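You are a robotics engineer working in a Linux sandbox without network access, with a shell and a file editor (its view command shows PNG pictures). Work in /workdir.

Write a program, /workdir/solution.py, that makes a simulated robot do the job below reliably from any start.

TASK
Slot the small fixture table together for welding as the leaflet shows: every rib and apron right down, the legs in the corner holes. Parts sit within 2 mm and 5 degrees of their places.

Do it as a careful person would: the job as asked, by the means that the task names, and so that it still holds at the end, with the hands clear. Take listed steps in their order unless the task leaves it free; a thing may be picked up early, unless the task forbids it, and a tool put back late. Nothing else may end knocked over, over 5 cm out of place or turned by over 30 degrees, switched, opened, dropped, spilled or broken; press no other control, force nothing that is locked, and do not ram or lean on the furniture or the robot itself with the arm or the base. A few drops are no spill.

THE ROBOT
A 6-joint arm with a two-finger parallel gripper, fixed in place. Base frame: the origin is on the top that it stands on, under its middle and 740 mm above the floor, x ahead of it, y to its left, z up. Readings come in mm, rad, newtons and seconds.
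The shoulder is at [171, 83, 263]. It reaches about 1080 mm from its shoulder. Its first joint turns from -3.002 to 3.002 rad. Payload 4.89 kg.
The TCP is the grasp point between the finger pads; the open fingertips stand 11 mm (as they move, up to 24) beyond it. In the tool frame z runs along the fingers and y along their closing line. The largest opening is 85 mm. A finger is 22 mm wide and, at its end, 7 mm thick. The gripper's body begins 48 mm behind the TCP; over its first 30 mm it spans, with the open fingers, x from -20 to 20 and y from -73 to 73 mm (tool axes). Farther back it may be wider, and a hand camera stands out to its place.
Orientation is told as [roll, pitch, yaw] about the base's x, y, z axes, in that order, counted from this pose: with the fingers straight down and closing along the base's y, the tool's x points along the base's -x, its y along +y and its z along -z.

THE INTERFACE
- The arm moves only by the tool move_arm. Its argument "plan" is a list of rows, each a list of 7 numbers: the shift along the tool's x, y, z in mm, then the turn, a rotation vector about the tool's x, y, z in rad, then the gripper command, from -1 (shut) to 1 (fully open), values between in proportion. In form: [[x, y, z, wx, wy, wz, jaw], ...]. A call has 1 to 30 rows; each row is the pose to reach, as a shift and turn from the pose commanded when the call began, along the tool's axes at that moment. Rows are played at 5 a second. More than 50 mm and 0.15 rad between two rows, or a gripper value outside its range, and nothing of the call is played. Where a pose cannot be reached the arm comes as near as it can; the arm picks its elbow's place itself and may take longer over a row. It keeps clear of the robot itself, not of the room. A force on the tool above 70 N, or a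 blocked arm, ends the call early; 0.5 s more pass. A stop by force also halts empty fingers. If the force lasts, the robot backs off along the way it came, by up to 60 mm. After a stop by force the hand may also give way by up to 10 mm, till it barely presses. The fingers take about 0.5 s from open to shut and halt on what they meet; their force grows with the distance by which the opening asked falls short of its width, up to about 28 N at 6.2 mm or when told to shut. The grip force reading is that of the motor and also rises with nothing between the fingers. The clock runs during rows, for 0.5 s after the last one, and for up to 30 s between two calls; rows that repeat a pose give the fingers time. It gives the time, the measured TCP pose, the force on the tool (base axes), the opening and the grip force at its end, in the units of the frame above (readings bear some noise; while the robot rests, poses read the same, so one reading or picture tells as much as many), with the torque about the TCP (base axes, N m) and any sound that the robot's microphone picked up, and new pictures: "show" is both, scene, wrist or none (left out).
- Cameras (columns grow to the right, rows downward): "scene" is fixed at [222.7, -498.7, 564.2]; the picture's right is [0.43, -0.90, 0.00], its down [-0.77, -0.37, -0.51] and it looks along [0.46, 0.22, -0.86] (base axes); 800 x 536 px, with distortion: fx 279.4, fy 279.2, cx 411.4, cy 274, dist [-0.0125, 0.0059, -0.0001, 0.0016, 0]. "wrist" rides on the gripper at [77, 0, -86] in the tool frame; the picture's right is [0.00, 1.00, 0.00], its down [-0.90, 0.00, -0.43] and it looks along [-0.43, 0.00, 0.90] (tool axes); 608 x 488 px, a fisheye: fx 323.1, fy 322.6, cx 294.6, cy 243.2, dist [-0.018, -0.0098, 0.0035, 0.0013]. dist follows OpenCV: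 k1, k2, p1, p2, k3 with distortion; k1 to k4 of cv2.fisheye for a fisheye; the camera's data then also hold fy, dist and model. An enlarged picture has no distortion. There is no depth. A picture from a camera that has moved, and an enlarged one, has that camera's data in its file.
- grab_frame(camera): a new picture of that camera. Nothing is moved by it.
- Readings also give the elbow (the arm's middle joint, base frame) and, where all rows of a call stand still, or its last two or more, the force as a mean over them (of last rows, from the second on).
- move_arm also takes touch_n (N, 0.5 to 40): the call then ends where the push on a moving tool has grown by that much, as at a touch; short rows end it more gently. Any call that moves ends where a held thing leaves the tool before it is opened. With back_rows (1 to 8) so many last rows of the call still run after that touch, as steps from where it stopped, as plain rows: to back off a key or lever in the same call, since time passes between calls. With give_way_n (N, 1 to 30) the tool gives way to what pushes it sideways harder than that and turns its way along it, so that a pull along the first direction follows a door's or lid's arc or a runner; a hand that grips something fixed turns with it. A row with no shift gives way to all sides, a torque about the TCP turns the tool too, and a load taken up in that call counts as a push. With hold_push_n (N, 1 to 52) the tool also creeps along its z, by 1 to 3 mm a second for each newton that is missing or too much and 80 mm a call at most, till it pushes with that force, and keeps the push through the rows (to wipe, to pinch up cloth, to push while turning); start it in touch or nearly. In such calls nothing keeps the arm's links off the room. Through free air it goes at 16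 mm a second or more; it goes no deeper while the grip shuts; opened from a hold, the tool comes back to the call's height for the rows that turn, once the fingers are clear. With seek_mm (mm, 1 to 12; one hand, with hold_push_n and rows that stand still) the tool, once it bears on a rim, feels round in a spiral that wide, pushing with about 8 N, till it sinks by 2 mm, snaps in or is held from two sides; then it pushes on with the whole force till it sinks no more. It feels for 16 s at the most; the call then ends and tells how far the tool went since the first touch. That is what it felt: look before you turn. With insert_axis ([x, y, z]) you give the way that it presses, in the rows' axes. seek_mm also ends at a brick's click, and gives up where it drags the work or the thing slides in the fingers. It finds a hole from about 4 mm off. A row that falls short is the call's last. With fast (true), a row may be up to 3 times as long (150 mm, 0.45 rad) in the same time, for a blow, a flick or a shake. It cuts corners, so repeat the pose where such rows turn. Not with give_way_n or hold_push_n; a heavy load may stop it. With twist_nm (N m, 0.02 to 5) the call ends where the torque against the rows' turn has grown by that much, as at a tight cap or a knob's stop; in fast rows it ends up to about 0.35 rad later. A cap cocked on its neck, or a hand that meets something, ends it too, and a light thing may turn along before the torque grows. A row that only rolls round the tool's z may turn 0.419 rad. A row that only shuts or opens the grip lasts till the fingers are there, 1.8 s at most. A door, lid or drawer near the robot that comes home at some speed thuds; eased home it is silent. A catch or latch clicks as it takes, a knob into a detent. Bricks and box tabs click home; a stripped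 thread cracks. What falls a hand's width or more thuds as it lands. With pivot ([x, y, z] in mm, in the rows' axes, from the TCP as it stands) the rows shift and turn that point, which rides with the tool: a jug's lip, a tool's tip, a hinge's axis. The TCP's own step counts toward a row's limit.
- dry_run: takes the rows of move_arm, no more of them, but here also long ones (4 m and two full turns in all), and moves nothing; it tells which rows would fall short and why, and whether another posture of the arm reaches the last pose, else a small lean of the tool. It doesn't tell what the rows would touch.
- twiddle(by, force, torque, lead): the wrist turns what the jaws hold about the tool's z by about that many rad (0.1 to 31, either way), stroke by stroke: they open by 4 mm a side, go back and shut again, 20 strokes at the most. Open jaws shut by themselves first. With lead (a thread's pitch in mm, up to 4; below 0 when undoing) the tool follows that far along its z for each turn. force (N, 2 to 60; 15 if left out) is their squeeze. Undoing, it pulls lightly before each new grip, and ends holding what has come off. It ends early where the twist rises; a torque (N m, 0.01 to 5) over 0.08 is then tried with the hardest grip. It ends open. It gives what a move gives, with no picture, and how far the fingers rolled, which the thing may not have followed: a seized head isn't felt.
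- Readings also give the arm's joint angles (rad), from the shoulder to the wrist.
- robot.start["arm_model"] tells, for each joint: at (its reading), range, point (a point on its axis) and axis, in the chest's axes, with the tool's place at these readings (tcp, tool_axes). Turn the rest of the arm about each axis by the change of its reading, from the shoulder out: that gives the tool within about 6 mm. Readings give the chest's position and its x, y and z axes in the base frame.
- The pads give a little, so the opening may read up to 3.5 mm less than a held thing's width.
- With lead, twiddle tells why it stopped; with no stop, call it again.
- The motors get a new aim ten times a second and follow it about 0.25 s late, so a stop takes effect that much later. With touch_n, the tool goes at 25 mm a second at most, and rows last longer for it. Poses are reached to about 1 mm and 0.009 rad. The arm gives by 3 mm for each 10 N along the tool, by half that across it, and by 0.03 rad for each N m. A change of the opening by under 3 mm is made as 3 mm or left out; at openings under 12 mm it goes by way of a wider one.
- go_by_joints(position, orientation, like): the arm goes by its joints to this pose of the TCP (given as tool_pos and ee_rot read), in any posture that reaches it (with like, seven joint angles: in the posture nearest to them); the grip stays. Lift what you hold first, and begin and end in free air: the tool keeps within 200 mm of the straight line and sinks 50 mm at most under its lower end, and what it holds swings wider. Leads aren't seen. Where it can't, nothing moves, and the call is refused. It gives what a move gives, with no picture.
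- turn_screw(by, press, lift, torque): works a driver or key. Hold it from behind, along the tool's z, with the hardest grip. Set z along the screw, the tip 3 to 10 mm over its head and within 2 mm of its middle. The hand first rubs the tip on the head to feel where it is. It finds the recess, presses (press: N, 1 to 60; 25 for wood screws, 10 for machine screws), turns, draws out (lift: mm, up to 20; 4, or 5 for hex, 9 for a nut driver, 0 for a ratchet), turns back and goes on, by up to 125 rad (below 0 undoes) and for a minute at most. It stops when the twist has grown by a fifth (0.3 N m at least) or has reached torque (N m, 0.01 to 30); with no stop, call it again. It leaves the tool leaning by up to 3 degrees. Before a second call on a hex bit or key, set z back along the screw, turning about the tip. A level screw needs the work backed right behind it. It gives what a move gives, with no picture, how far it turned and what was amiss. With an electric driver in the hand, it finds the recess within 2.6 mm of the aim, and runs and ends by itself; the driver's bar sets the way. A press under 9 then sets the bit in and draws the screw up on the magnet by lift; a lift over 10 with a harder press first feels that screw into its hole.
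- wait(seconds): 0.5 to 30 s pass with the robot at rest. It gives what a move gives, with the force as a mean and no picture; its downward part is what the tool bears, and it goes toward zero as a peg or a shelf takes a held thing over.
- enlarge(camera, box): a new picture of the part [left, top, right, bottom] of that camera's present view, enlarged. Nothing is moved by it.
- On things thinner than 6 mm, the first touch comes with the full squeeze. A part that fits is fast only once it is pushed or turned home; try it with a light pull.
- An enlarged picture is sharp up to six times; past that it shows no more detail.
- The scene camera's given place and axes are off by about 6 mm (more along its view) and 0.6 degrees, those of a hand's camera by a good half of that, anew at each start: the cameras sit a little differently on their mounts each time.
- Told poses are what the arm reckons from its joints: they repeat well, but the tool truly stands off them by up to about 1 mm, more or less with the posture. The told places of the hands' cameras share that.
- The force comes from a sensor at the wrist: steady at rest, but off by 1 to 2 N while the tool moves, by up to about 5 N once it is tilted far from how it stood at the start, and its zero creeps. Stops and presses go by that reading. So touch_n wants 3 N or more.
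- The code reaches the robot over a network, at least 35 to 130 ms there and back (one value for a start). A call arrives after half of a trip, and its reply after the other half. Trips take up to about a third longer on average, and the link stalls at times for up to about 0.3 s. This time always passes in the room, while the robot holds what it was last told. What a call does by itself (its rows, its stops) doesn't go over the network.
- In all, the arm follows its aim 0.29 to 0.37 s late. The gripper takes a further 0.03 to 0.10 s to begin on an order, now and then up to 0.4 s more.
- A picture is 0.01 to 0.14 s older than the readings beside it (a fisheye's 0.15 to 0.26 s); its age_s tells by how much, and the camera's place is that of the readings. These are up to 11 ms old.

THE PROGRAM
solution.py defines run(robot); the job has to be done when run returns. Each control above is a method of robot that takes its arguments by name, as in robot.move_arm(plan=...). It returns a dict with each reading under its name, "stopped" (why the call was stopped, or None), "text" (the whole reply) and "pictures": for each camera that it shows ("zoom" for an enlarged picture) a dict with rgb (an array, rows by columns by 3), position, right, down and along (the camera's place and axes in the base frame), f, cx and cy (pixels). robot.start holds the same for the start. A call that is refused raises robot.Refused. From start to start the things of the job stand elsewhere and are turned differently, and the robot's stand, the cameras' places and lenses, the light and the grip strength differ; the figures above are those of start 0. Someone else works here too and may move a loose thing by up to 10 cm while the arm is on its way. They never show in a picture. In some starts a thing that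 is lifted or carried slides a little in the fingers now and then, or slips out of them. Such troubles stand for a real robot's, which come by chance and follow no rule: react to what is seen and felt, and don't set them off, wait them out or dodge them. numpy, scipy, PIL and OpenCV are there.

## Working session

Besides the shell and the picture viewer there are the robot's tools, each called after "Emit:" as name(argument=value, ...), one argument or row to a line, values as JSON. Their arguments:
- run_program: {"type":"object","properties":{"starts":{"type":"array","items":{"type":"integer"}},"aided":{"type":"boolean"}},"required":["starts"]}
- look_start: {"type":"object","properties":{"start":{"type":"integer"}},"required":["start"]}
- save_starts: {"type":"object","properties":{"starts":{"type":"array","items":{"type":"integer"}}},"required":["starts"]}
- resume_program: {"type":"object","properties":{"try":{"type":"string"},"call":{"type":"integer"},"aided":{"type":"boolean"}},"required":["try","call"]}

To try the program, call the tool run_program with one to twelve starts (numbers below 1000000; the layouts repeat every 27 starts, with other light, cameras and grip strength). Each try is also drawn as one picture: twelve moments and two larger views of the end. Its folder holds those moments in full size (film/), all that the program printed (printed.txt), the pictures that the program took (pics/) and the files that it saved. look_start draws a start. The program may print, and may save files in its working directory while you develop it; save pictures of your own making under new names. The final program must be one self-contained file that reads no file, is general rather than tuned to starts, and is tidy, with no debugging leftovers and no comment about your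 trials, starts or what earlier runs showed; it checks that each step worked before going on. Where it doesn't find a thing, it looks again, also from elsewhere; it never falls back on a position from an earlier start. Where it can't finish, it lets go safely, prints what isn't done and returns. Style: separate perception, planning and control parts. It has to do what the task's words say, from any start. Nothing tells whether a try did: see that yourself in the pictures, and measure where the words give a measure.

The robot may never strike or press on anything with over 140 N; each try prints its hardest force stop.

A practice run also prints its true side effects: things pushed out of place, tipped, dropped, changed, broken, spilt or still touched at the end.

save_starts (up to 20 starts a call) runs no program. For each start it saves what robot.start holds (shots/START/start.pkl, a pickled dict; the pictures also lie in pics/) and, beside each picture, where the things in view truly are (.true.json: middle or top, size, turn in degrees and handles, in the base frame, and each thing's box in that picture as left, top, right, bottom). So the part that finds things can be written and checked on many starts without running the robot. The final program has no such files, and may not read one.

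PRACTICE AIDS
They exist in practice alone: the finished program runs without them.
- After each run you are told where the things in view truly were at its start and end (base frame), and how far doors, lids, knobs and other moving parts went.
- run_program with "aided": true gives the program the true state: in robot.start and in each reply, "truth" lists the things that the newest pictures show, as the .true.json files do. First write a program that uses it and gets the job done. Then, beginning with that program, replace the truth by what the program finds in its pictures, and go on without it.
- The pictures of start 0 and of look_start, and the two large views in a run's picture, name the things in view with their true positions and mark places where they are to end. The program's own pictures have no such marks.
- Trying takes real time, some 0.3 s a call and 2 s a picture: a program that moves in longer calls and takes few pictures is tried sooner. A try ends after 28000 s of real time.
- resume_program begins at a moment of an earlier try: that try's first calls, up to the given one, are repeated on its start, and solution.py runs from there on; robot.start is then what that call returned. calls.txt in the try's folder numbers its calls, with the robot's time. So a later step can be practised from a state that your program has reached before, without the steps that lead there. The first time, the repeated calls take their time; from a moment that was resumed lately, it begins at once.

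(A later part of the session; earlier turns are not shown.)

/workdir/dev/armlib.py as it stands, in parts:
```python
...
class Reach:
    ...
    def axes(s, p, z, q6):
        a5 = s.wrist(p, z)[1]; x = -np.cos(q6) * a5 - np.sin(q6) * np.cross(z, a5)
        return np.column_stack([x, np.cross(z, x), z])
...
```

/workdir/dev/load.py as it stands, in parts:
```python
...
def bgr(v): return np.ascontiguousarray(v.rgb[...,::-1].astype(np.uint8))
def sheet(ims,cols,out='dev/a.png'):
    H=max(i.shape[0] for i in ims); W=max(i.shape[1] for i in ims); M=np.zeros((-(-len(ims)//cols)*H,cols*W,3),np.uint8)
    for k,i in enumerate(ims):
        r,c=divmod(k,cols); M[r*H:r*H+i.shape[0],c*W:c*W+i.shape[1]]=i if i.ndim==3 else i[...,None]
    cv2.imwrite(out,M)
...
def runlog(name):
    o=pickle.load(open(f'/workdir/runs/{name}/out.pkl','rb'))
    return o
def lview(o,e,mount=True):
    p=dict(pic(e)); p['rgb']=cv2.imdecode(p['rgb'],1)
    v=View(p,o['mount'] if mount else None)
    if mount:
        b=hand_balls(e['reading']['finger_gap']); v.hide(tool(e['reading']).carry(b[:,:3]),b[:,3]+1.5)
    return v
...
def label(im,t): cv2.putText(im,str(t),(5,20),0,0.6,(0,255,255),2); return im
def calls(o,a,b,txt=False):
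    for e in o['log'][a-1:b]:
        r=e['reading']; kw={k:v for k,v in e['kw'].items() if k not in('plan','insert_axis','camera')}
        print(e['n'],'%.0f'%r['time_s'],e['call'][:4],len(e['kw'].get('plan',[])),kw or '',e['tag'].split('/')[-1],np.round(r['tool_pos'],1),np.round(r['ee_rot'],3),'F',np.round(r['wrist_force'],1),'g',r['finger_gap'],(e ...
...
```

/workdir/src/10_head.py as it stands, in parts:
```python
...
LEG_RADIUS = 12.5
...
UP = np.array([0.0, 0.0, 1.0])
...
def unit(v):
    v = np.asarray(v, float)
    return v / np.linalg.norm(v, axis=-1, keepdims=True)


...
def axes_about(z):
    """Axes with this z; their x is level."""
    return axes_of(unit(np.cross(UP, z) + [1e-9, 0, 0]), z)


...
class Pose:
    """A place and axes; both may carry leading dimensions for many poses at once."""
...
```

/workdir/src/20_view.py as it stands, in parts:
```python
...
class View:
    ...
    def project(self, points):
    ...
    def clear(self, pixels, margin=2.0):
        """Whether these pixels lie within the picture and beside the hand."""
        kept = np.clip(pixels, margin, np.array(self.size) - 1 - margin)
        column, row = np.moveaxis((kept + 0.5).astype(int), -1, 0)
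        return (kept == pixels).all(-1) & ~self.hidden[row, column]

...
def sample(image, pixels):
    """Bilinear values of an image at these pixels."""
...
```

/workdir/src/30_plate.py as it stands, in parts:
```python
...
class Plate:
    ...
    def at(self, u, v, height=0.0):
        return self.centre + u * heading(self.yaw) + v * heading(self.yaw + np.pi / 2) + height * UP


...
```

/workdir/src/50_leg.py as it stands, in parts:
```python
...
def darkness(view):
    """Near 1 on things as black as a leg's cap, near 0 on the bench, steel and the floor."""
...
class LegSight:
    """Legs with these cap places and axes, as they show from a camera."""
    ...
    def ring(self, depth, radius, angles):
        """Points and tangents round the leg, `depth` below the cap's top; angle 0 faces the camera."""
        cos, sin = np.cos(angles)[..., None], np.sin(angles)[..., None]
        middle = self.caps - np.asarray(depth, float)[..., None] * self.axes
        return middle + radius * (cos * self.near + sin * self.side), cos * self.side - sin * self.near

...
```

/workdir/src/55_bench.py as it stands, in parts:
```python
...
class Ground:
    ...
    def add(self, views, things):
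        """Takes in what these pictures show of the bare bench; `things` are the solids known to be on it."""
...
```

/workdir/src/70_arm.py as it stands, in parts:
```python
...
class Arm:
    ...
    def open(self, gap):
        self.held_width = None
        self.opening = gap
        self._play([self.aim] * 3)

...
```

Emit:
run_program(
  starts=[109,112,113,114,115,116,117,118,119,120],
  aided=true,
)

```text
start 109: the program ran to its end; ended at 1178 s after 484 calls; force stops 0; side effects: none; picture: runs/020_start109/film.png
truly, at the start (base frame, mm): long rib middle [353.0, -710.0, 27.0], turned 90.0 degrees; long apron middle [318.0, -710.0, 27.0], turned 90.0 degrees; long apron middle [282.0, -710.0, 27.0], turned 90.0 degrees; long rib middle [246.0, -710.0, 27.0], turned 90.0 degrees; cross rib middle [330.0, -182.0, 27.0], turned -180.0 degrees; end apron middle [330.0, -146.0, 27.0], turned -180.0 degrees; cross rib middle [330.0, -110.0, 27.0], turned -180.0 degrees; cross rib middle [330.0, -74.0, 27.0], turned -180.0 degrees; end apron middle [330.0, -38.0, 27.0], turned -180.0 degrees; table leg middle [502.0, -835.0, 41.0], turned -42.0 degrees; table leg middle [440.0, -735.0, 46.0], turned 90.0 degrees; table leg middle [381.0, -639.0, 36.0], turned -41.0 degrees; table leg middle [495.0, -424.0, 41.0], turned 142.0 degrees; fixture table leaflet middle [27.0, -444.0, 133.0], turned 79.0 degrees
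truly, at the end (base frame, mm): long rib middle [355.0, -400.0, 23.0], turned 90.0 degrees; long apron middle [405.0, -400.0, 23.0], turned 90.0 degrees; long apron middle [255.0, -400.0, 23.0], turned 90.0 degrees; long rib middle [305.0, -400.0, 23.0], turned 90.0 degrees; cross rib middle [330.0, -350.0, 23.0], turned 180.0 degrees; end apron middle [330.0, -300.0, 23.0], turned 0.0 degrees; cross rib middle [330.0, -450.0, 23.0], turned 0.0 degrees; cross rib middle [330.0, -400.0, 23.0], turned 0.0 degrees; end apron middle [330.0, -500.0, 23.0], turned -180.0 degrees; table leg middle [380.0, -475.0, 41.0], turned -41.0 degrees; table leg middle [380.0, -325.0, 41.0], turned 133.0 degrees; table leg middle [280.0, -325.0, 41.0], turned 36.0 degrees; table leg middle [280.0, -475.0, 41.0], turned 41.0 degrees; fixture table leaflet middle [27.0, -444.0, 133.0], turned 79.0 degrees
Setback: the held thing slipped in or out of the fingers.
Setback: the held thing slipped in or out of the fingers.
Setback: the held thing slipped in or out of the fingers.
The table is slotted together.

start 112: the program ran to its end; ended at 1967 s after 774 calls; force stops 0; side effects: none; picture: runs/020_start112/film.png
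truly, at the start (base frame, mm): long rib middle [354.0, -810.0, 27.0], turned 90.0 degrees; long apron middle [318.0, -810.0, 27.0], turned 90.0 degrees; long apron middle [282.0, -810.0, 27.0], turned 90.0 degrees; long rib middle [246.0, -810.0, 27.0], turned 90.0 degrees; cross rib middle [330.0, -282.0, 27.0], turned 180.0 degrees; end apron middle [330.0, -246.0, 27.0], turned 180.0 degrees; cross rib middle [330.0, -210.0, 27.0], turned 180.0 degrees; cross rib middle [330.0, -174.0, 27.0], turned 180.0 degrees; end apron middle [330.0, -138.0, 27.0], turned 180.0 degrees; table leg middle [411.0, -950.0, 41.0], turned 96.0 degrees; table leg middle [490.0, -951.0, 41.0], turned 23.0 degrees; table leg middle [408.0, -838.0, 41.0], turned 20.0 degrees; table leg middle [466.0, -672.0, 41.0], turned 153.0 degrees
truly, at the end (base frame, mm): long rib middle [355.0, -500.0, 23.0], turned 90.0 degrees; long apron middle [405.0, -500.0, 23.0], turned 90.0 degrees; long apron middle [255.0, -500.0, 23.0], turned 90.0 degrees; long rib middle [305.0, -500.0, 23.0], turned 90.0 degrees; cross rib middle [330.0, -450.0, 23.0], turned 180.0 degrees; end apron middle [330.0, -400.0, 23.0], turned 180.0 degrees; cross rib middle [330.0, -550.0, 23.0], turned 180.0 degrees; cross rib middle [330.0, -500.0, 23.0], turned 0.0 degrees; end apron middle [330.0, -600.0, 23.0], turned 0.0 degrees; table leg middle [380.0, -425.0, 41.0], turned 56.0 degrees; table leg middle [280.0, -425.0, 41.0], turned -46.0 degrees; table leg middle [280.0, -575.0, 41.0], turned -90.0 degrees; table leg middle [380.0, -575.0, 41.0], turned 145.0 degrees; fixture table leaflet middle [40.0, -507.0, 133.0], turned 86.0 degrees
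Setback: the held thing slipped in or out of the fingers.
Setback: the held thing slipped in or out of the fingers.
Setback: the held thing slipped in or out of the fingers.
Setback: the held thing slipped in or out of the fingers.
Setback: the held thing slipped in or out of the fingers.
The table is slotted together.

start 113: the program ran to its end; ended at 1024 s after 428 calls; force stops 0; side effects: table leg is still touched; picture: runs/020_start113/film.png
truly, at the start (base frame, mm): long rib middle [354.0, -760.0, 27.0], turned 90.0 degrees; long apron middle [318.0, -760.0, 27.0], turned 90.0 degrees; long apron middle [282.0, -760.0, 27.0], turned 90.0 degrees; long rib middle [246.0, -760.0, 27.0], turned 90.0 degrees; cross rib middle [330.0, -232.0, 27.0], turned -180.0 degrees; end apron middle [330.0, -196.0, 27.0], turned -180.0 degrees; cross rib middle [330.0, -160.0, 27.0], turned -180.0 degrees; cross rib middle [330.0, -124.0, 27.0], turned -180.0 degrees; end apron middle [330.0, -88.0, 27.0], turned -180.0 degrees; table leg middle [501.0, -846.0, 12.0], turned 91.0 degrees; table leg middle [503.0, -772.0, 41.0], turned -93.0 degrees; table leg middle [494.0, -629.0, 41.0], turned 2.0 degrees; table leg middle [468.0, -497.0, 41.0], turned 28.0 degrees; fixture table leaflet middle [9.0, -523.0, 133.0], turned 85.0 degrees
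truly, at the end (base frame, mm): long rib middle [355.0, -450.0, 23.0], turned 90.0 degrees; long apron middle [405.0, -450.0, 23.0], turned 90.0 degrees; long apron middle [255.0, -450.0, 23.0], turned 90.0 degrees; long rib middle [305.0, -450.0, 23.0], turned 90.0 degrees; cross rib middle [330.0, -400.0, 23.0], turned -180.0 degrees; end apron middle [330.0, -350.0, 23.0], turned -180.0 degrees; cross rib middle [330.0, -500.0, 23.0], turned 0.0 degrees; cross rib middle [330.0, -450.0, 23.0], turned 0.0 degrees; end apron middle [330.0, -550.0, 23.0], turned 0.0 degrees; table leg middle [501.0, -846.0, 12.0], turned 91.0 degrees; table leg middle [280.0, -525.0, 41.0], turned 98.0 degrees; table leg middle [380.0, -525.0, 41.0], turned 5.0 degrees; table leg middle [481.0, -378.0, 61.0], turned 41.0 degrees
Setback: the held thing slipped in or out of the fingers.
Setback: the held thing slipped in or out of the fingers.
Setback: the held thing slipped in or out of the fingers.
Traceback (most recent call last):
  File "solution.py", line 2479, in put_down_leg
    held = self.bring_leg(held, target, 0)
  File "solution.py", line 2474, in bring_leg
    held = fit_held_leg(arm.look(HELD_BOX), arm.pose, held)
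  File "solution.py", line 2565, in g
    t0 = time.process_time(); r = f(*a, **k); say(name, fmt(a, r), '[%.1fs]' % (time.process_time() - t0)); return r
                                  ~^^^^^^^^^
  File "solution.py", line 988, in fit_held_leg
    leg, share = max((fit_leg([view], Pose(legs.position[i], legs.axes), 1.5, 0.015, (6, 3, 2)) for i in likely),
                 ~~~^^^^^^^^^^^^^^^^^^^^^^^^^^^^^^^^^^^^^^^^^^^^^^^^^^^^^^^^^^^^^^^^^^^^^^^^^^^^^^^^^^^^^^^^^^^^^
ValueError: max() iterable argument is empty

start 114: the program ran to its end; ended at 1955 s after 765 calls; force stops 0; side effects: none; picture: runs/020_start114/film.png
truly, at the start (base frame, mm): long rib middle [354.0, -810.0, 27.0], turned 90.0 degrees; long apron middle [318.0, -810.0, 27.0], turned 90.0 degrees; long apron middle [282.0, -810.0, 27.0], turned 90.0 degrees; long rib middle [246.0, -810.0, 27.0], turned 90.0 degrees; cross rib middle [330.0, -282.0, 27.0], turned 180.0 degrees; end apron middle [330.0, -246.0, 27.0], turned 180.0 degrees; cross rib middle [330.0, -210.0, 27.0], turned 180.0 degrees; cross rib middle [330.0, -174.0, 27.0], turned 180.0 degrees; end apron middle [330.0, -138.0, 27.0], turned 180.0 degrees; table leg middle [417.0, -953.0, 12.0], turned 174.0 degrees; table leg middle [472.0, -828.0, 41.0], turned 72.0 degrees; table leg middle [487.0, -592.0, 41.0], turned 89.0 degrees; table leg middle [483.0, -648.0, 41.0], turned 165.0 degrees; fixture table leaflet middle [5.0, -485.0, 133.0], turned 89.0 degrees
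truly, at the end (base frame, mm): long rib middle [355.0, -500.0, 23.0], turned 90.0 degrees; long apron middle [405.0, -500.0, 23.0], turned 90.0 degrees; long apron middle [255.0, -500.0, 23.0], turned 90.0 degrees; long rib middle [305.0, -500.0, 23.0], turned 90.0 degrees; cross rib middle [330.0, -450.0, 23.0], turned -180.0 degrees; end apron middle [330.0, -400.0, 23.0], turned -180.0 degrees; cross rib middle [330.0, -550.0, 23.0], turned 180.0 degrees; cross rib middle [330.0, -500.0, 23.0], turned 0.0 degrees; end apron middle [330.0, -600.0, 23.0], turned 0.0 degrees; table leg middle [280.0, -575.0, 41.0], turned -139.0 degrees; table leg middle [380.0, -575.0, 41.0], turned 88.0 degrees; table leg middle [380.0, -425.0, 41.0], turned 122.0 degrees; table leg middle [280.0, -425.0, 41.0], turned 131.0 degrees; fixture table leaflet middle [5.0, -485.0, 133.0], turned 89.0 degrees
Setback: the held thing slipped in or out of the fingers.
Setback: the held thing slipped in or out of the fingers.
Setback: the held thing slipped in or out of the fingers.
The table is slotted together.

start 115: the program ran to its end; ended at 1255 s after 515 calls; force stops 0; side effects: none; picture: runs/020_start115/film.png
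truly, at the start (base frame, mm): long rib middle [354.0, -760.0, 27.0], turned 90.0 degrees; long apron middle [318.0, -760.0, 27.0], turned 90.0 degrees; long apron middle [282.0, -760.0, 27.0], turned 90.0 degrees; long rib middle [246.0, -760.0, 27.0], turned 90.0 degrees; cross rib middle [330.0, -232.0, 27.0], turned -180.0 degrees; end apron middle [330.0, -196.0, 27.0], turned -180.0 degrees; cross rib middle [330.0, -160.0, 27.0], turned -180.0 degrees; cross rib middle [330.0, -124.0, 27.0], turned -180.0 degrees; end apron middle [330.0, -88.0, 27.0], turned -180.0 degrees; table leg middle [497.0, -924.0, 41.0], turned -78.0 degrees; table leg middle [509.0, -836.0, 41.0], turned -144.0 degrees; table leg middle [512.0, -698.0, 41.0], turned -138.0 degrees; table leg middle [468.0, -522.0, 41.0], turned -26.0 degrees; fixture table leaflet middle [12.0, -508.0, 133.0], turned 94.0 degrees
truly, at the end (base frame, mm): long rib middle [355.0, -450.0, 23.0], turned 90.0 degrees; long apron middle [405.0, -450.0, 23.0], turned 90.0 degrees; long apron middle [255.0, -450.0, 23.0], turned 90.0 degrees; long rib middle [305.0, -450.0, 23.0], turned 90.0 degrees; cross rib middle [330.0, -400.0, 23.0], turned -180.0 degrees; end apron middle [330.0, -350.0, 23.0], turned 180.0 degrees; cross rib middle [330.0, -500.0, 23.0], turned 0.0 degrees; cross rib middle [330.0, -450.0, 23.0], turned 0.0 degrees; end apron middle [330.0, -550.0, 23.0], turned 0.0 degrees; table leg middle [280.0, -525.0, 41.0], turned -85.0 degrees; table leg middle [280.0, -375.0, 41.0], turned 176.0 degrees; table leg middle [380.0, -525.0, 41.0], turned -146.0 degrees; table leg middle [380.0, -375.0, 41.0], turned -57.0 degrees; fixture table leaflet middle [12.0, -508.0, 133.0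], turned 94.0 degrees
Setback: the end apron is stuck.
Setback: the held thing slipped in or out of the fingers.
Setback: the held thing slipped in or out of the fingers.
Setback: the held thing slipped in or out of the fingers.
The table is slotted together.

start 116: the program ran to its end; ended at 1229 s after 515 calls; force stops 0; side effects: none; picture: runs/020_start116/film.png
truly, at the start (base frame, mm): long rib middle [354.0, -810.0, 27.0], turned 90.0 degrees; long apron middle [318.0, -810.0, 27.0], turned 90.0 degrees; long apron middle [282.0, -810.0, 27.0], turned 90.0 degrees; long rib middle [246.0, -810.0, 27.0], turned 90.0 degrees; cross rib middle [330.0, -282.0, 27.0], turned 180.0 degrees; end apron middle [330.0, -246.0, 27.0], turned 180.0 degrees; cross rib middle [330.0, -210.0, 27.0], turned 180.0 degrees; cross rib middle [330.0, -174.0, 27.0], turned 180.0 degrees; end apron middle [330.0, -138.0, 27.0], turned 180.0 degrees; table leg middle [440.0, -885.0, 46.0], turned 90.0 degrees; table leg middle [504.0, -868.0, 41.0], turned -146.0 degrees; table leg middle [405.0, -775.0, 41.0], turned -145.0 degrees; table leg middle [461.0, -580.0, 41.0], turned 57.0 degrees; fixture table leaflet middle [20.0, -591.0, 133.0], turned 105.0 degrees
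truly, at the end (base frame, mm): long rib middle [355.0, -500.0, 23.0], turned 90.0 degrees; long apron middle [405.0, -500.0, 23.0], turned 90.0 degrees; long apron middle [255.0, -500.0, 23.0], turned 90.0 degrees; long rib middle [305.0, -500.0, 23.0], turned 90.0 degrees; cross rib middle [330.0, -450.0, 23.0], turned 180.0 degrees; end apron middle [330.0, -400.0, 23.0], turned -180.0 degrees; cross rib middle [330.0, -550.0, 23.0], turned 180.0 degrees; cross rib middle [330.0, -500.0, 23.0], turned 0.0 degrees; end apron middle [330.0, -600.0, 23.0], turned 0.0 degrees; table leg middle [280.0, -425.0, 41.0], turned 175.0 degrees; table leg middle [380.0, -575.0, 41.0], turned -132.0 degrees; table leg middle [380.0, -425.0, 41.0], turned -132.0 degrees; table leg middle [280.0, -575.0, 41.0], turned 42.0 degrees; fixture table leaflet middle [20.0, -591.0, 133.0], turned 105.0 degrees
Setback: the held thing slipped in or out of the fingers.
Setback: the held thing slipped in or out of the fingers.
Setback: the held thing slipped in or out of the fingers.
The table is slotted together.

start 117: the program ran to its end; ended at 1350 s after 538 calls; force stops 0; side effects: none; picture: runs/020_start117/film.png
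truly, at the start (base frame, mm): long rib middle [354.0, -810.0, 27.0], turned 90.0 degrees; long apron middle [318.0, -810.0, 27.0], turned 90.0 degrees; long apron middle [282.0, -810.0, 27.0], turned 90.0 degrees; long rib middle [246.0, -810.0, 27.0], turned 90.0 degrees; cross rib middle [330.0, -282.0, 27.0], turned -180.0 degrees; end apron middle [330.0, -246.0, 27.0], turned -180.0 degrees; cross rib middle [330.0, -210.0, 27.0], turned -180.0 degrees; cross rib middle [330.0, -174.0, 27.0], turned -180.0 degrees; end apron middle [330.0, -138.0, 27.0], turned -180.0 degrees; table leg middle [464.0, -952.0, 12.0], turned 13.0 degrees; table leg middle [519.0, -875.0, 41.0], turned -167.0 degrees; table leg middle [516.0, -754.0, 41.0], turned 46.0 degrees; table leg middle [417.0, -667.0, 41.0], turned -129.0 degrees
truly, at the end (base frame, mm): long rib middle [355.0, -500.0, 23.0], turned 90.0 degrees; long apron middle [405.0, -500.0, 23.0], turned 90.0 degrees; long apron middle [255.0, -500.0, 23.0], turned 90.0 degrees; long rib middle [305.0, -500.0, 23.0], turned 90.0 degrees; cross rib middle [330.0, -450.0, 23.0], turned 180.0 degrees; end apron middle [330.0, -400.0, 23.0], turned 180.0 degrees; cross rib middle [330.0, -550.0, 23.0], turned -180.0 degrees; cross rib middle [330.0, -500.0, 23.0], turned 0.0 degrees; end apron middle [330.0, -600.0, 23.0], turned 0.0 degrees; table leg middle [280.0, -425.0, 41.0], turned 43.0 degrees; table leg middle [280.0, -575.0, 41.0], turned -172.0 degrees; table leg middle [380.0, -575.0, 41.0], turned 39.0 degrees; table leg middle [380.0, -425.0, 41.0], turned -122.0 degrees; fixture table leaflet middle [-12.0, -457.0, 133.0], turned 96.0 degrees
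Setback: the held thing slipped in or out of the fingers.
Setback: the held thing slipped in or out of the fingers.
Setback: the held thing slipped in or out of the fingers.
The table is slotted together.

start 118: the program ran to its end; ended at 2291 s after 849 calls; force stops 0; side effects: table leg is still touched; picture: runs/020_start118/film.png
truly, at the start (base frame, mm): long rib middle [354.0, -810.0, 27.0], turned 90.0 degrees; long apron middle [318.0, -810.0, 27.0], turned 90.0 degrees; long apron middle [282.0, -810.0, 27.0], turned 90.0 degrees; long rib middle [246.0, -810.0, 27.0], turned 90.0 degrees; cross rib middle [330.0, -282.0, 27.0], turned -180.0 degrees; end apron middle [330.0, -246.0, 27.0], turned -180.0 degrees; cross rib middle [330.0, -210.0, 27.0], turned -180.0 degrees; cross rib middle [330.0, -174.0, 27.0], turned -180.0 degrees; end apron middle [330.0, -138.0, 27.0], turned -180.0 degrees; table leg middle [440.0, -885.0, 46.0], turned 90.0 degrees; table leg middle [501.0, -846.0, 41.0], turned 117.0 degrees; table leg middle [492.0, -599.0, 41.0], turned 100.0 degrees; table leg middle [485.0, -524.0, 41.0], turned 112.0 degrees; fixture table leaflet middle [86.0, -587.0, 133.0], turned 99.0 degrees
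truly, at the end (base frame, mm): long rib middle [355.0, -500.0, 23.0], turned 90.0 degrees; long apron middle [405.0, -500.0, 23.0], turned 90.0 degrees; long apron middle [255.0, -500.0, 23.0], turned 90.0 degrees; long rib middle [305.0, -500.0, 23.0], turned 90.0 degrees; cross rib middle [330.0, -450.0, 23.0], turned -180.0 degrees; end apron middle [330.0, -600.0, 23.0], turned -180.0 degrees; cross rib middle [330.0, -550.0, 23.0], turned 180.0 degrees; cross rib middle [330.0, -500.0, 23.0], turned 0.0 degrees; end apron middle [330.0, -400.0, 23.0], turned -180.0 degrees; table leg middle [280.0, -575.0, 41.0], turned 123.0 degrees; table leg middle [380.0, -575.0, 41.0], turned 117.0 degrees; table leg middle [480.0, -284.0, 60.0], turned 165.0 degrees; table leg middle [380.0, -425.0, 41.0], turned 110.0 degrees
Setback: the held thing slipped in or out of the fingers.
Setback: the held thing slipped in or out of the fingers.
Setback: the held thing slipped in or out of the fingers.
Setback: the held thing slipped in or out of the fingers.
Setback: the held thing slipped in or out of the fingers.
Setback: the held thing slipped in or out of the fingers.
Setback: the held thing slipped in or out of the fingers.
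Setback: a leg is not down in its hole.
Traceback (most recent call last):
  File "solution.py", line 2479, in put_down_leg
    held = self.bring_leg(held, target, 0)
  File "solution.py", line 2474, in bring_leg
    held = fit_held_leg(arm.look(HELD_BOX), arm.pose, held)
  File "solution.py", line 2565, in g
    t0 = time.process_time(); r = f(*a, **k); say(name, fmt(a, r), '[%.1fs]' % (time.process_time() - t0)); return r
                                  ~^^^^^^^^^
  File "solution.py", line 988, in fit_held_leg
    leg, share = max((fit_leg([view], Pose(legs.position[i], legs.axes), 1.5, 0.015, (6, 3, 2)) for i in likely),
                 ~~~^^^^^^^^^^^^^^^^^^^^^^^^^^^^^^^^^^^^^^^^^^^^^^^^^^^^^^^^^^^^^^^^^^^^^^^^^^^^^^^^^^^^^^^^^^^^^
ValueError: max() iterable argument is empty

start 119: the program ran to its end; ended at 3215 s after 1289 calls; force stops 0; side effects: none; picture: runs/020_start119/film.png
truly, at the start (base frame, mm): long rib middle [354.0, -710.0, 27.0], turned 90.0 degrees; long apron middle [318.0, -710.0, 27.0], turned 90.0 degrees; long apron middle [282.0, -710.0, 27.0], turned 90.0 degrees; long rib middle [246.0, -710.0, 27.0], turned 90.0 degrees; cross rib middle [330.0, -182.0, 27.0], turned -180.0 degrees; end apron middle [330.0, -146.0, 27.0], turned -180.0 degrees; cross rib middle [330.0, -110.0, 27.0], turned -180.0 degrees; cross rib middle [330.0, -74.0, 27.0], turned -180.0 degrees; end apron middle [330.0, -38.0, 27.0], turned -180.0 degrees; table leg middle [449.0, -867.0, 41.0], turned 145.0 degrees; table leg middle [389.0, -673.0, 41.0], turned 12.0 degrees; table leg middle [529.0, -654.0, 41.0], turned -59.0 degrees; table leg middle [432.0, -568.0, 41.0], turned 92.0 degrees; fixture table leaflet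 middle [46.0, -479.0, 133.0], turned 90.0 degrees
truly, at the end (base frame, mm): long rib middle [355.0, -400.0, 23.0], turned 90.0 degrees; long apron middle [405.0, -400.0, 23.0], turned 90.0 degrees; long apron middle [255.0, -400.0, 23.0], turned 90.0 degrees; long rib middle [305.0, -400.0, 23.0], turned 90.0 degrees; cross rib middle [330.0, -350.0, 23.0], turned 0.0 degrees; end apron middle [330.0, -300.0, 23.0], turned 0.0 degrees; cross rib middle [330.0, -450.0, 23.0], turned 0.0 degrees; cross rib middle [330.0, -400.0, 23.0], turned 0.0 degrees; end apron middle [330.0, -500.0, 23.0], turned 180.0 degrees; table leg middle [380.0, -475.0, 41.0], turned 152.0 degrees; table leg middle [280.0, -475.0, 41.0], turned 5.0 degrees; table leg middle [485.0, -602.0, 41.0], turned -54.0 degrees; table leg middle [379.0, -325.0, 47.0], turned -2.0 degrees; fixture table leaflet middle [46.0, -479.0, 133.0], turned 90.0 degrees
Setback: the held thing slipped in or out of the fingers.
Setback: the held thing slipped in or out of the fingers.
Setback: the held thing slipped in or out of the fingers.
Setback: the arm did not get where it was sent.
Setback: the arm did not get where it was sent.
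Setback: a leg is not down in its hole.
Setback: a leg is not down in its hole.
Setback: a leg is not down in its hole.
Setback: a leg is not down in its hole.
Setback: a leg is not down in its hole.
Setback: a leg is not down in its hole.
Not done: leg at (75, -50), leg at (75, 50).

start 120: the program ran to its end; ended at 5928 s after 2295 calls; force stops 0; side effects: table leg on the floor; picture: runs/020_start120/film.png
truly, at the start (base frame, mm): long rib middle [354.0, -810.0, 27.0], turned 90.0 degrees; long apron middle [318.0, -810.0, 27.0], turned 90.0 degrees; long apron middle [282.0, -810.0, 27.0], turned 90.0 degrees; long rib middle [246.0, -810.0, 27.0], turned 90.0 degrees; cross rib middle [330.0, -282.0, 27.0], turned -180.0 degrees; end apron middle [330.0, -246.0, 27.0], turned -180.0 degrees; cross rib middle [330.0, -210.0, 27.0], turned -180.0 degrees; cross rib middle [330.0, -174.0, 27.0], turned -180.0 degrees; end apron middle [330.0, -138.0, 27.0], turned -180.0 degrees; table leg middle [509.0, -899.0, 41.0], turned -89.0 degrees; table leg middle [516.0, -815.0, 41.0], turned 136.0 degrees; table leg middle [385.0, -803.0, 41.0], turned 89.0 degrees; table leg middle [451.0, -670.0, 41.0], turned 152.0 degrees; fixture table leaflet middle [25.0, -494.0, 133.0], turned 98.0 degrees
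truly, at the end (base frame, mm): long rib middle [355.0, -500.0, 23.0], turned 90.0 degrees; long apron middle [405.0, -500.0, 23.0], turned 90.0 degrees; long apron middle [255.0, -500.0, 23.0], turned 90.0 degrees; long rib middle [305.0, -500.0, 23.0], turned 90.0 degrees; cross rib middle [330.0, -450.0, 23.0], turned -180.0 degrees; end apron middle [330.0, -400.0, 23.0], turned -180.0 degrees; cross rib middle [330.0, -550.0, 23.0], turned -180.0 degrees; cross rib middle [330.0, -500.0, 23.0], turned 0.0 degrees; end apron middle [330.0, -600.0, 23.0], turned 0.0 degrees; table leg middle [380.0, -425.0, 41.0], turned 57.0 degrees; table leg middle [280.0, -575.0, 41.0], turned 121.0 degrees; table leg middle [380.0, -575.0, 41.0], turned 158.0 degrees; fixture table leaflet middle [25.0, -494.0, 133.0], turned 98.0 degrees
Setback: the held thing slipped in or out of the fingers.
Setback: the held thing slipped in or out of the fingers.
Setback: the held thing slipped in or out of the fingers.
Setback: the held thing slipped in or out of the fingers.
Setback: no leg was found.
Setback: no leg was found.
Setback: no leg was found.
Setback: no leg was found.
Setback: no leg was found.
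Setback: no leg was found.
Setback: no leg was found.
Setback: no leg was found.
Not done: leg at (75, 50).
```

```bash
cd /workdir; F='DROP|SETBACK|STOP|plan_park|plan_leg_sh|lower'; for s in 113 118 120; do echo == $s; grep -E "$F" runs/020_start$s/trace.txt | grep -v "lower [-01]\." | cut -c1-190 | head -22; done; echo == 119;  grep -E "$F|fit_set|among|held_leg" runs/020_start119/trace.txt | awk '$1>250' | cut -c1-190 | head -60; grep -B3 stuck runs/020_start115/trace.txt | cut -c1-200
```

```text
== 113
  57   142 lower -0.30 [0.0s]
  75   181 lower -0.12 [0.0s]
 114   267 SEEK advance_part/seat_part/slot_in/lower stopped in row 4: it sank and bears again, or is held from two sides; the commanded pose is now the measured one
 114   267 lower -0.55 [0.0s]
 152   367 lower -0.54 [0.0s]
 171   410 lower -0.47 [0.0s]
 191   464 lower -1.14 [0.0s]
 209   507 lower -0.76 [0.0s]
 225   540 DROP advance_leg/set_leg/bring_leg 16 20
 226   546 SETBACK the held thing slipped in or out of the fingers [ 379.8 -525.2  144.4]
 271   652 DROP advance_leg/set_leg/bring_leg 8 20
 272   656 SETBACK the held thing slipped in or out of the fingers [ 429.7 -571.4  140.3]
 317   758 DROP advance_leg/set_leg/bring_leg 1 20
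 318   761 SETBACK the held thing slipped in or out of the fingers [ 451.1 -503.3   97.1]
 371   886 lower -0.44 [0.0s]
 403   964 SEEK advance_leg/set_leg/lower stopped in row 4: it sank and bears again, or is held from two sides; the commanded pose is now the measured one
 403   964 lower -3.80 [0.0s]
 420  1001 plan_parking (Grip(P[-18.3  -0.  -57.4] z[ 0.87  0.   -0.5 ]), P[ 449.3 -506.1   12. ], P[ 481.8 -378.1   81.5]) [1.2s]
== 118
  96   235 lower -0.10 [0.0s]
 121   303 SEEK advance_part/seat_part/slot_in/lower stopped in row 4: it sank and bears again, or is held from two sides; the commanded pose is now the measured one
 121   303 lower -1.00 [0.0s]
 140   355 SEEK advance_part/seat_part/slot_in/lower stopped in row 4: it sank and bears again, or is held from two sides; the commanded pose is now the measured one
 140   355 lower -0.56 [0.0s]
 158   405 lower -0.54 [0.0s]
 173   444 STOP advance_part/seat_part/slot_in stopped in row 5: the held thing left the tool; the commanded pose is now the measured one
 173   444 SETBACK the held thing slipped in or out of the fingers [ 329.  -331.9  102. ]
 258   687 lower -0.15 [0.0s]
 277   734 STOP advance_part/seat_part/slot_in stopped in row 14: the held thing left the tool; the commanded pose is now the measured one
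 277   734 SETBACK the held thing slipped in or out of the fingers [ 331.  -236.6  116.4]
 318   847 SETBACK the held thing slipped in or out of the fingers [ 327.5 -245.6   77.2]
 366   984 STOP advance_part/seat_part/slot_in stopped in row 11: the held thing left the tool; the commanded pose is now the measured one
 366   984 SETBACK the held thing slipped in or out of the fingers [ 327.5 -395.1  116.5]
 462  1256 DROP advance_part/seat_part/slot_in 17 30
 463  1262 SETBACK the held thing slipped in or out of the fingers [ 491.3 -345.9  166.3]
 533  1461 lower -0.25 [0.0s]
 578  1592 SEEK advance_part/seat_part/slot_in/lower stopped in row 4: it sank and bears again, or is held from two sides; the commanded pose is now the measured one
 579  1609 SEEK advance_part/seat_part/slot_in/lower None
 579  1609 lower 2.42 [0.0s]
 596  1646 DROP advance_leg/set_leg/bring_leg 2 19
 597  1649 SETBACK the held thing slipped in or out of the fingers [ 463.6 -595.1   98.8]
== 120
  51   136 plan_parking (Grip(P[ -0.   -0.  -15.9] z[ 0.  0. -1.]), P[ 385.7 -804.1   81.8], P[ 482.8 -365.2   81.5]) [0.0s]
  56   148 DROP advance_part/seat_part/make_way/park/put_aside/put_down_leg/bring_leg 21 24
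  57   155 SETBACK the held thing slipped in or out of the fingers [ 482.7 -365.    85.9]
  82   220 lower -0.39 [0.0s]
 105   272 lower -0.35 [0.0s]
 123   312 lower -0.05 [0.0s]
 145   366 lower -0.25 [0.0s]
 170   439 lower -0.07 [0.0s]
 192   496 SEEK advance_part/seat_part/slot_in/lower stopped in row 4: it sank and bears again, or is held from two sides; the commanded pose is now the measured one
 192   496 lower -0.13 [0.0s]
 214   554 SEEK advance_part/seat_part/slot_in/lower stopped in row 4: it sank and bears again, or is held from two sides; the commanded pose is now the measured one
 214   554 lower -0.10 [0.0s]
 237   622 lower -0.01 [0.0s]
 256   664 plan_parking (Grip(P[-17.1  -0.  -30.9] z[ 0.71  0.   -0.71]), P[ 435.1 -333.2   12.5], P[ 482.9 -317.2   81.5]) [0.4s]
 263   685 STOP advance_part/seat_part/make_way/park/put_aside/take_leg stopped in row 3: the held thing left the tool; the commanded pose is now the measured one
 263   685 SETBACK the held thing slipped in or out of the fingers [ 432.2 -363.6   49.8]
 302   785 plan_parking (Grip(P[-17.1  -0.  -30.9] z[ 0.71  0.   -0.71]), P[ 435.7 -334.1   11.8], P[ 482.9 -317.2   81.5]) [0.5s]
 307   800 DROP advance_part/seat_part/make_way/park/put_aside/put_down_leg/bring_leg 20 30
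 308   807 SETBACK the held thing slipped in or out of the fingers [ 460.5 -323.9   69.1]
 564  1506 DROP advance_leg/set_leg/bring_leg 13 24
 565  1512 SETBACK the held thing slipped in or out of the fingers [ 427.  -691.9  176.3]
 710  1915 SEEK advance_leg/set_leg/lower None
== 119
 252   651 surest_among_ribs 1 None None [0.0s]
 256   660 surest_among_ribs 1 None None [0.0s]
 260   668 surest_among_ribs 1 None None [0.0s]
 264   678 surest_among_ribs 1 None None [0.0s]
 268   687 surest_among_ribs 1 None None [0.0s]
 272   696 surest_among_ribs 1 None None [0.0s]
 278   710 surest_among_ribs 25 P[ 362.  -453.6   74.9] [-0.18 -0.58  0.8 ] [0.5s]
 282   731 surest_among_ribs 1 None None [0.0s]
 296   762 surest_among_ribs 1 None None [0.0s]
 300   770 surest_among_ribs 1 None None [0.0s]
 308   788 surest_among_ribs 1 None None [0.0s]
 331   861 surest_among_ribs 1 None None [0.0s]
 339   878 surest_among_ribs 1 None None [0.0s]
 343   886 surest_among_ribs 1 None None [0.0s]
 347   894 surest_among_ribs 1 None None [0.0s]
 375   956 DROP advance_leg/set_leg/bring_leg 6 19
 376   960 SETBACK the held thing slipped in or out of the fingers [ 454.2 -565.2   99.2]
 395  1005 surest_among_ribs 1 None None [0.0s]
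 399  1013 surest_among_ribs 1 None None [0.0s]
 403  1021 surest_among_ribs 1 None None [0.0s]
 407  1030 surest_among_ribs 1 None None [0.0s]
 411  1038 surest_among_ribs 1 None None [0.0s]
 415  1046 surest_among_ribs 1 None None [0.0s]
 421  1061 surest_among_ribs 25 P[ 362.2 -454.6   78.7] [-0.16 -0.51  0.84] [0.6s]
 425  1083 surest_among_ribs 1 P[ 361.8 -455.    77.9] [-0.16 -0.55  0.82] [0.0s]
 448  1125 surest_among_ribs 1 P[ 360.8 -455.3   76. ] [-0.25 -0.58  0.77] [0.0s]
 454  1141 DROP advance_leg/set_leg/bring_leg 8 20
 455  1146 SETBACK the held thing slipped in or out of the fingers [ 371.6 -460.6  140.4]
 470  1181 surest_among_ribs 1 None None [0.0s]
 474  1190 surest_among_ribs 1 None None [0.0s]
 478  1198 surest_among_ribs 1 None None [0.0s]
 482  1206 surest_among_ribs 1 None None [0.0s]
 486  1215 fit_set_leg None [0.3s]
 486  1215 surest_among_ribs 1 None None [0.0s]
 490  1224 surest_among_ribs 1 None None [0.0s]
 494  1233 surest_among_ribs 1 None None [0.0s]
 500  1246 surest_among_ribs 25 P[ 386.9 -453.    74.5] [ 0.21 -0.57  0.8 ] [0.7s]
 504  1272 surest_among_ribs 1 None None [0.0s]
 518  1304 surest_among_ribs 1 None None [0.0s]
 526  1322 surest_among_ribs 1 None None [0.0s]
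 530  1330 fit_set_leg None [0.2s]
 530  1330 surest_among_ribs 1 None None [0.0s]
 550  1381 surest_among_ribs 1 None None [0.0s]
 554  1389 surest_among_ribs 1 None None [0.0s]
 558  1398 surest_among_ribs 1 None None [0.0s]
 567  1427 fit_set_leg None [0.3s]
 567  1427 surest_among_ribs 1 None None [0.0s]
 598  1501 fit_held_leg [0. 0. 0.] [0.2s]
 601  1511 lower -1.12 [0.0s]
 608  1523 fit_set_leg [-0.09  0.32  0.42] [0.3s]
 630  1576 surest_among_ribs 25 None None [0.6s]
 649  1640 fit_set_leg None [0.3s]
 649  1640 surest_among_ribs 1 None None [0.0s]
 653  1650 surest_among_ribs 1 None None [0.0s]
 657  1658 surest_among_ribs 1 None None [0.0s]
 661  1667 surest_among_ribs 1 None None [0.0s]
 665  1676 surest_among_ribs 1 None None [0.0s]
 685  1725 surest_among_ribs 1 None None [0.0s]
 689  1733 surest_among_ribs 1 None None [0.0s]
 693  1741 surest_among_ribs 1 None None [0.0s]
 178   455 fit_seated_part cross rib d[-0.69  0.04 -0.23] r[ 3. -4.  0.] 0.76 [0.1s]
 180   459 plan_seating Move(cost 0.32 w4 P[ 328.5 -550.2   46. ]) [0.1s]
 182   466 fit_racked_part end apron d[0.09 0.3  0.1 ] r[-0.  0. -1.] 0.96 [0.1s]
 187   476 SETBACK the end apron is stuck [337.6 -88.2  53. ]
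```

```bash
cd /workdir; F='DROP|SETBACK|STOP|plan_park|plan_leg_sh|lower'; grep -E "$F|fit_set_leg \[|among_ribs [0-9]* P|held_leg|plan_leg_move \(|surest_leg.*-> P" runs/020_start119/trace.txt | awk '$1>700' | cut -c1-170 | head -64; cat > dev/t48.py <<'E'
__name__='x'; exec(open('dev/t36.py').read())
o=runlog('020_start115'); calls(o,183,190)
o=runlog('020_start119'); last=None
for e in o['log']:
    if e['n']>200 and e['call'] in('enlarge','grab_frame'):
        for t in e['truth']:
            if t['name']=='table leg' and t['centre'][1]>-520 and t['centre'][0]<430:
                k=(tuple(np.round(np.array(t['centre'])/2)),round(t.get('tilt',0)/4))
                last=last or set()
                if k not in last: last.add(k); print(e['n'],t['centre'],t.get('tilt'))
E
python dev/t48.py
```

```text
 705  1769 surest_leg P[ 387.9 -673.6   80.4] -> P[ 388.1 -673.9   81. ] [0. 0. 1.] [1.2s]
 712  1787 fit_held_leg [0. 0. 0.] [0.2s]
 714  1795 lower 0.06 [0.0s]
 721  1807 fit_set_leg [-0.21  0.15  0.41] [0.3s]
 829  2091 SETBACK the arm did not get where it was sent [189.6 246.9 191. ]
 869  2184 surest_among_ribs 25 P[ 360.3 -460.2  101.6] [-0.24 -0.41  0.88] [0.6s]
 936  2359 SETBACK the arm did not get where it was sent [211.5 256.1 212.2]
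 968  2436 surest_among_ribs 25 P[ 371.5 -455.4   82.3] [-0.25 -0.4   0.88] [0.6s]
 972  2456 surest_among_ribs 1 P[ 373.  -454.8   79.4] [-0.19 -0.38  0.91] [0.0s]
 995  2496 fit_set_leg [ 0.7  -0.23 -0.62] [0.2s]
 995  2496 fit_set_leg [ 0.16 -0.15 -0.6 ] [0.2s]
 999  2504 surest_among_ribs 1 P[ 372.5 -455.2   80.9] [-0.2  -0.39  0.9 ] [0.0s]
1008  2530 fit_held_leg [0. 0. 0.] [0.2s]
1011  2554 SEEK advance_leg/set_leg/lower None
1011  2554 lower 6.68 [0.0s]
1018  2567 fit_set_leg [-5.37  9.23  5.34] [0.3s]
1018  2567 SETBACK a leg is not down in its hole [ 408.4 -309.   178.3]
1026  2588 fit_set_leg [-0.1   0.29  6.  ] [0.2s]
1049  2630 fit_set_leg [ 0.37 -0.42 -0.56] [0.3s]
1049  2630 fit_set_leg [-0.26 -0.31 -0.43] [0.2s]
1053  2638 fit_set_leg [-0.29  0.23  6.32] [0.3s]
1062  2661 fit_held_leg [0. 0. 0.] [0.2s]
1065  2686 SEEK advance_leg/set_leg/lower None
1065  2686 lower 5.36 [0.0s]
1072  2698 fit_set_leg [-0.28  0.23  5.57] [0.2s]
1072  2698 SETBACK a leg is not down in its hole [ 408.2 -307.6  179.1]
1080  2719 fit_set_leg [0.14 0.2  5.23] [0.2s]
1103  2761 fit_set_leg [ 0.73 -0.45 -1.09] [0.2s]
1103  2761 fit_set_leg [-0.03 -0.31 -0.92] [0.2s]
1107  2768 fit_set_leg [-0.43  0.16  6.17] [0.2s]
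1116  2791 fit_held_leg [0. 0. 0.] [0.2s]
1119  2816 SEEK advance_leg/set_leg/lower None
1119  2816 lower 5.86 [0.0s]
1126  2829 fit_set_leg [-3.13  2.46  5.52] [0.3s]
1126  2829 SETBACK a leg is not down in its hole [ 350.5 -341.3  178.6]
1133  2843 fit_set_leg [-0.   -0.12  5.77] [0.3s]
1156  2885 fit_set_leg [ 0.69 -0.62 -1.02] [0.3s]
1156  2885 fit_set_leg [-0.01 -0.6  -0.96] [0.2s]
1160  2893 fit_set_leg [-0.27  0.21  6.08] [0.3s]
1169  2916 fit_held_leg [0. 0. 0.] [0.2s]
1172  2940 SEEK advance_leg/set_leg/lower None
1172  2940 lower 5.76 [0.0s]
1179  2953 fit_set_leg [-1.04  1.43  5.51] [0.3s]
1179  2953 SETBACK a leg is not down in its hole [ 407.7 -309.7  178.8]
1187  2974 fit_set_leg [ 0.01 -0.02  5.58] [0.3s]
1210  3016 fit_set_leg [ 0.59 -0.43 -0.69] [0.3s]
1210  3016 fit_set_leg [-0.07 -0.15 -0.45] [0.2s]
1214  3024 fit_set_leg [-0.48  0.32  6.2 ] [0.3s]
1223  3047 fit_held_leg [0. 0. 0.] [0.2s]
1227  3073 SEEK advance_leg/set_leg/lower None
1227  3073 lower 5.46 [0.0s]
1234  3085 fit_set_leg [-1.61  0.19  6.07] [0.3s]
1234  3085 SETBACK a leg is not down in its hole [ 350.5 -340.6  178.9]
1241  3100 fit_set_leg [ 0.21 -0.24  5.58] [0.3s]
1264  3142 fit_set_leg [ 0.63 -0.54 -0.83] [0.3s]
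1264  3142 fit_set_leg [-0.   -0.63 -0.93] [0.2s]
1268  3150 fit_set_leg [-0.24  0.    6.54] [0.3s]
1277  3173 fit_held_leg [0. 0. 0.] [0.2s]
1280  3198 SEEK advance_leg/set_leg/lower None
1280  3198 lower 5.26 [0.0s]
1287  3210 fit_set_leg [-0.38 -0.26  5.5 ] [0.3s]
1287  3210 SETBACK a leg is not down in its hole [ 407.6 -308.3  178.7]
183 467 move 2  reach_for [342.3 -88.7 131.5] [-0.002 -0.075  3.14 ] F [-0.5 -0.4  0. ] g 16.8   
184 468 move 2  reach_for [343.5 -88.2 131.6] [-0.002 -0.075  3.14 ] F [-0.8 -0.1 -0.1] g 16.8   
185 474 move 25 {'touch_n': 5} reach_for [337.3 -88.1  51.9] [-0.002 -0.075  3.14 ] F [-0.1  0.2 -0.3] g 16.8   
186 476 move 4  take_part [337.4 -88.2  52.5] [-0.002 -0.071  3.14 ] F [-6.9  5.8 29.4] g 4.0   
187 476 move 8 {'touch_n': 20} take_part [337.6 -88.2  53. ] [-0.002 -0.073  3.14 ] F [ 0.5 -0.9 -0.8] g 4.0 stopped in row 1: the force on the tool changed by  
188 477 move 17 {'touch_n': 5} let_go [337.8 -88.4  52.8] [-0.002 -0.073  3.14 ] F [ 0.9 -1.   0. ] g 4.0 stopped in row 1: the force on the tool changed by  
189 479 move 3  let_go [337.  -87.9  52.1] [-0.002 -0.071  3.14 ] F [-0.3  0.1 -0.4] g 16.0   
190 482 move 14 {'touch_n': 15} let_go [339.9 -88.6  97.6] [-0.002 -0.071  3.14 ] F [-0.5 -0.3 -0.8] g 16.0   
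234 [369.0, -433.0, 45.0] 145
460 [382.0, -433.0, 45.0] 148
598 [381.0, -475.0, 108.0] 0
606 [380.0, -475.0, 41.0] 0
606 [377.0, -433.0, 45.0] 147
712 [280.0, -475.0, 107.0] 0
719 [280.0, -475.0, 41.0] 0
1008 [376.0, -320.0, 106.0] 171
1016 [374.0, -315.0, 47.0] 180
1062 [380.0, -325.0, 106.0] 180
1070 [380.0, -325.0, 47.0] 180
1116 [379.0, -326.0, 106.0] 180
1124 [377.0, -323.0, 47.0] 180
1169 [380.0, -325.0, 107.0] 180
1223 [379.0, -326.0, 107.0] 180
1232 [378.0, -325.0, 47.0] 180
```

```bash
cd /workdir; cat > dev/t48.py <<'E'
__name__='x'; exec(open('dev/t36.py').read())
o=runlog('020_start119'); calls(o,829,829,400); calls(o,936,936,400)
def shade(v,leg):
    s=LegSight(leg.position[None],leg.axes[None,:,2],v.position); arc=np.linspace(-1,1,8)
    band=v.project(s.ring(3.3,LEG_RADIUS,arc)[0]); top=v.project(s.ring(0,5,arc*3)[0])
    if v.clear(band).mean()<.9: return None
    return sample(darkness(v),band).mean(),sample(darkness(v),top).mean()
S=[]
for nm in sorted(glob.glob('runs/0[12][3890]_start*')):
    if not os.path.exists(nm+'/out.pkl'): continue
    o=runlog(nm[5:]); E=[e for e in o['log'] if e['call']=='enlarge' and 'check_leg' in e['tag']][-6:]; r=[]
    for e in E:
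        v=lview(o,e)
        for t in e.get('truth',[]):
            if t['name']=='table leg' and t.get('tilt',0)<3 and abs(t['centre'][2]-41)<1:
                x=shade(v,Pose(np.array(t['centre'])+41*UP,np.eye(3)))
                if x: r.append(x)
    if r: S.append((nm[5:],*np.min(r,0).round(2),*np.mean(r,0).round(2)))
S.sort(key=lambda s:s[1]); print(len(S)); [print(s[0],np.array(s[1:])) for s in S[:8]]
o=runlog('020_start119')
for n in (1016,1018,1024,1026,1070,1072): print(n,shade(at(o,n),Pose(np.array([*[t for t in o['log'][n-1]['truth'] if t.get('tilt',0)>170][0]['centre'][:2],87.5]),np.eye(3))))
for n in (970,972,997,999): print(n,shade(at(o,n),Pose(np.array([373,-455,80.]),axes_about(unit([-.19,-.38,.91])))))
sheet([label(cv2.resize(bgr(at(o,n)),(400,400)),n) for n in (970,972,1070,1072)],4)
E
python dev/t48.py
```

```text
829 2091 move 30  look_from [189.6 246.9 191. ] [ 0.002 -0.049 -2.897] F [-0.2  0.  -0.2] g 84.7  [ 0.57 -0.42  0.    2.57  2.1   1.56 -2.82] time_s: 2090.6
tool_pos: [189.6, 246.9, 191.0]
ee_rot: [0.002, -0.049, -2.897]
wrist_force: [-0.2, 0.0, -0.2]
torque: [0.01, 0.0, 0.0]
finger_gap: 84.7
finger_force: 0.1
joint angles: [0.571, -0.424, 0.0, 2.569, 2.098, 1.557, -2.815]
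elbow: [-91.0, -88.9, 650.0]
out of reach, approached as far as the arm can: row 30 (row 30: the arm would meet the robot's body; short by 5.0 mm and 0.017 rad)
joint
936 2359 move 30  look_from [211.5 256.1 212.2] [-0.004 -0.051 -1.731] F [ 0.5  0.5 -0.2] g 84.7  [ 0.6  -0.38  0.    2.49  2.07  1.61  2.33] time_s: 2359.2
tool_pos: [211.5, 256.1, 212.2]
ee_rot: [-0.004, -0.051, -1.731]
wrist_force: [0.5, 0.5, -0.2]
torque: [-0.06, 0.08, -0.01]
finger_gap: 84.7
finger_force: 0.0
joint angles: [0.6, -0.382, 0.0, 2.487, 2.068, 1.606, 2.334]
elbow: [-75.1, -84.0, 656.9]
out of reach, approached as far as the arm can: row 29 (row 29: the arm would meet the robot's body; short by 9.0 mm and 0.017 rad)
join
31
020_start118 [0.01 0.33 0.66 0.72]
013_start42 [0.02 0.5  0.56 0.93]
018_start104 [0.03 0.   0.75 0.57]
020_start117 [0.03 0.63 0.52 0.92]
020_start115 [0.04 0.07 0.71 0.74]
019_start109 [0.05 0.5  0.59 0.71]
013_start32 [0.07 0.   0.67 0.68]
020_start120 [0.07 0.72 0.57 0.89]
1016 (np.float32(0.11352539), np.float32(0.0))
1018 (np.float32(0.017831307), np.float32(0.0))
1024 (np.float32(0.0), np.float32(0.0))
1026 (np.float32(0.07747644), np.float32(0.0))
1070 (np.float32(0.0022846193), np.float32(0.0))
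1072 (np.float32(0.0), np.float32(0.0))
970 (np.float32(0.75459236), np.float32(0.0))
972 (np.float32(0.000117187155), np.float32(0.15885153))
997 (np.float32(0.0023564873), np.float32(0.119157605))
999 (np.float32(0.6010485), np.float32(0.0))
```

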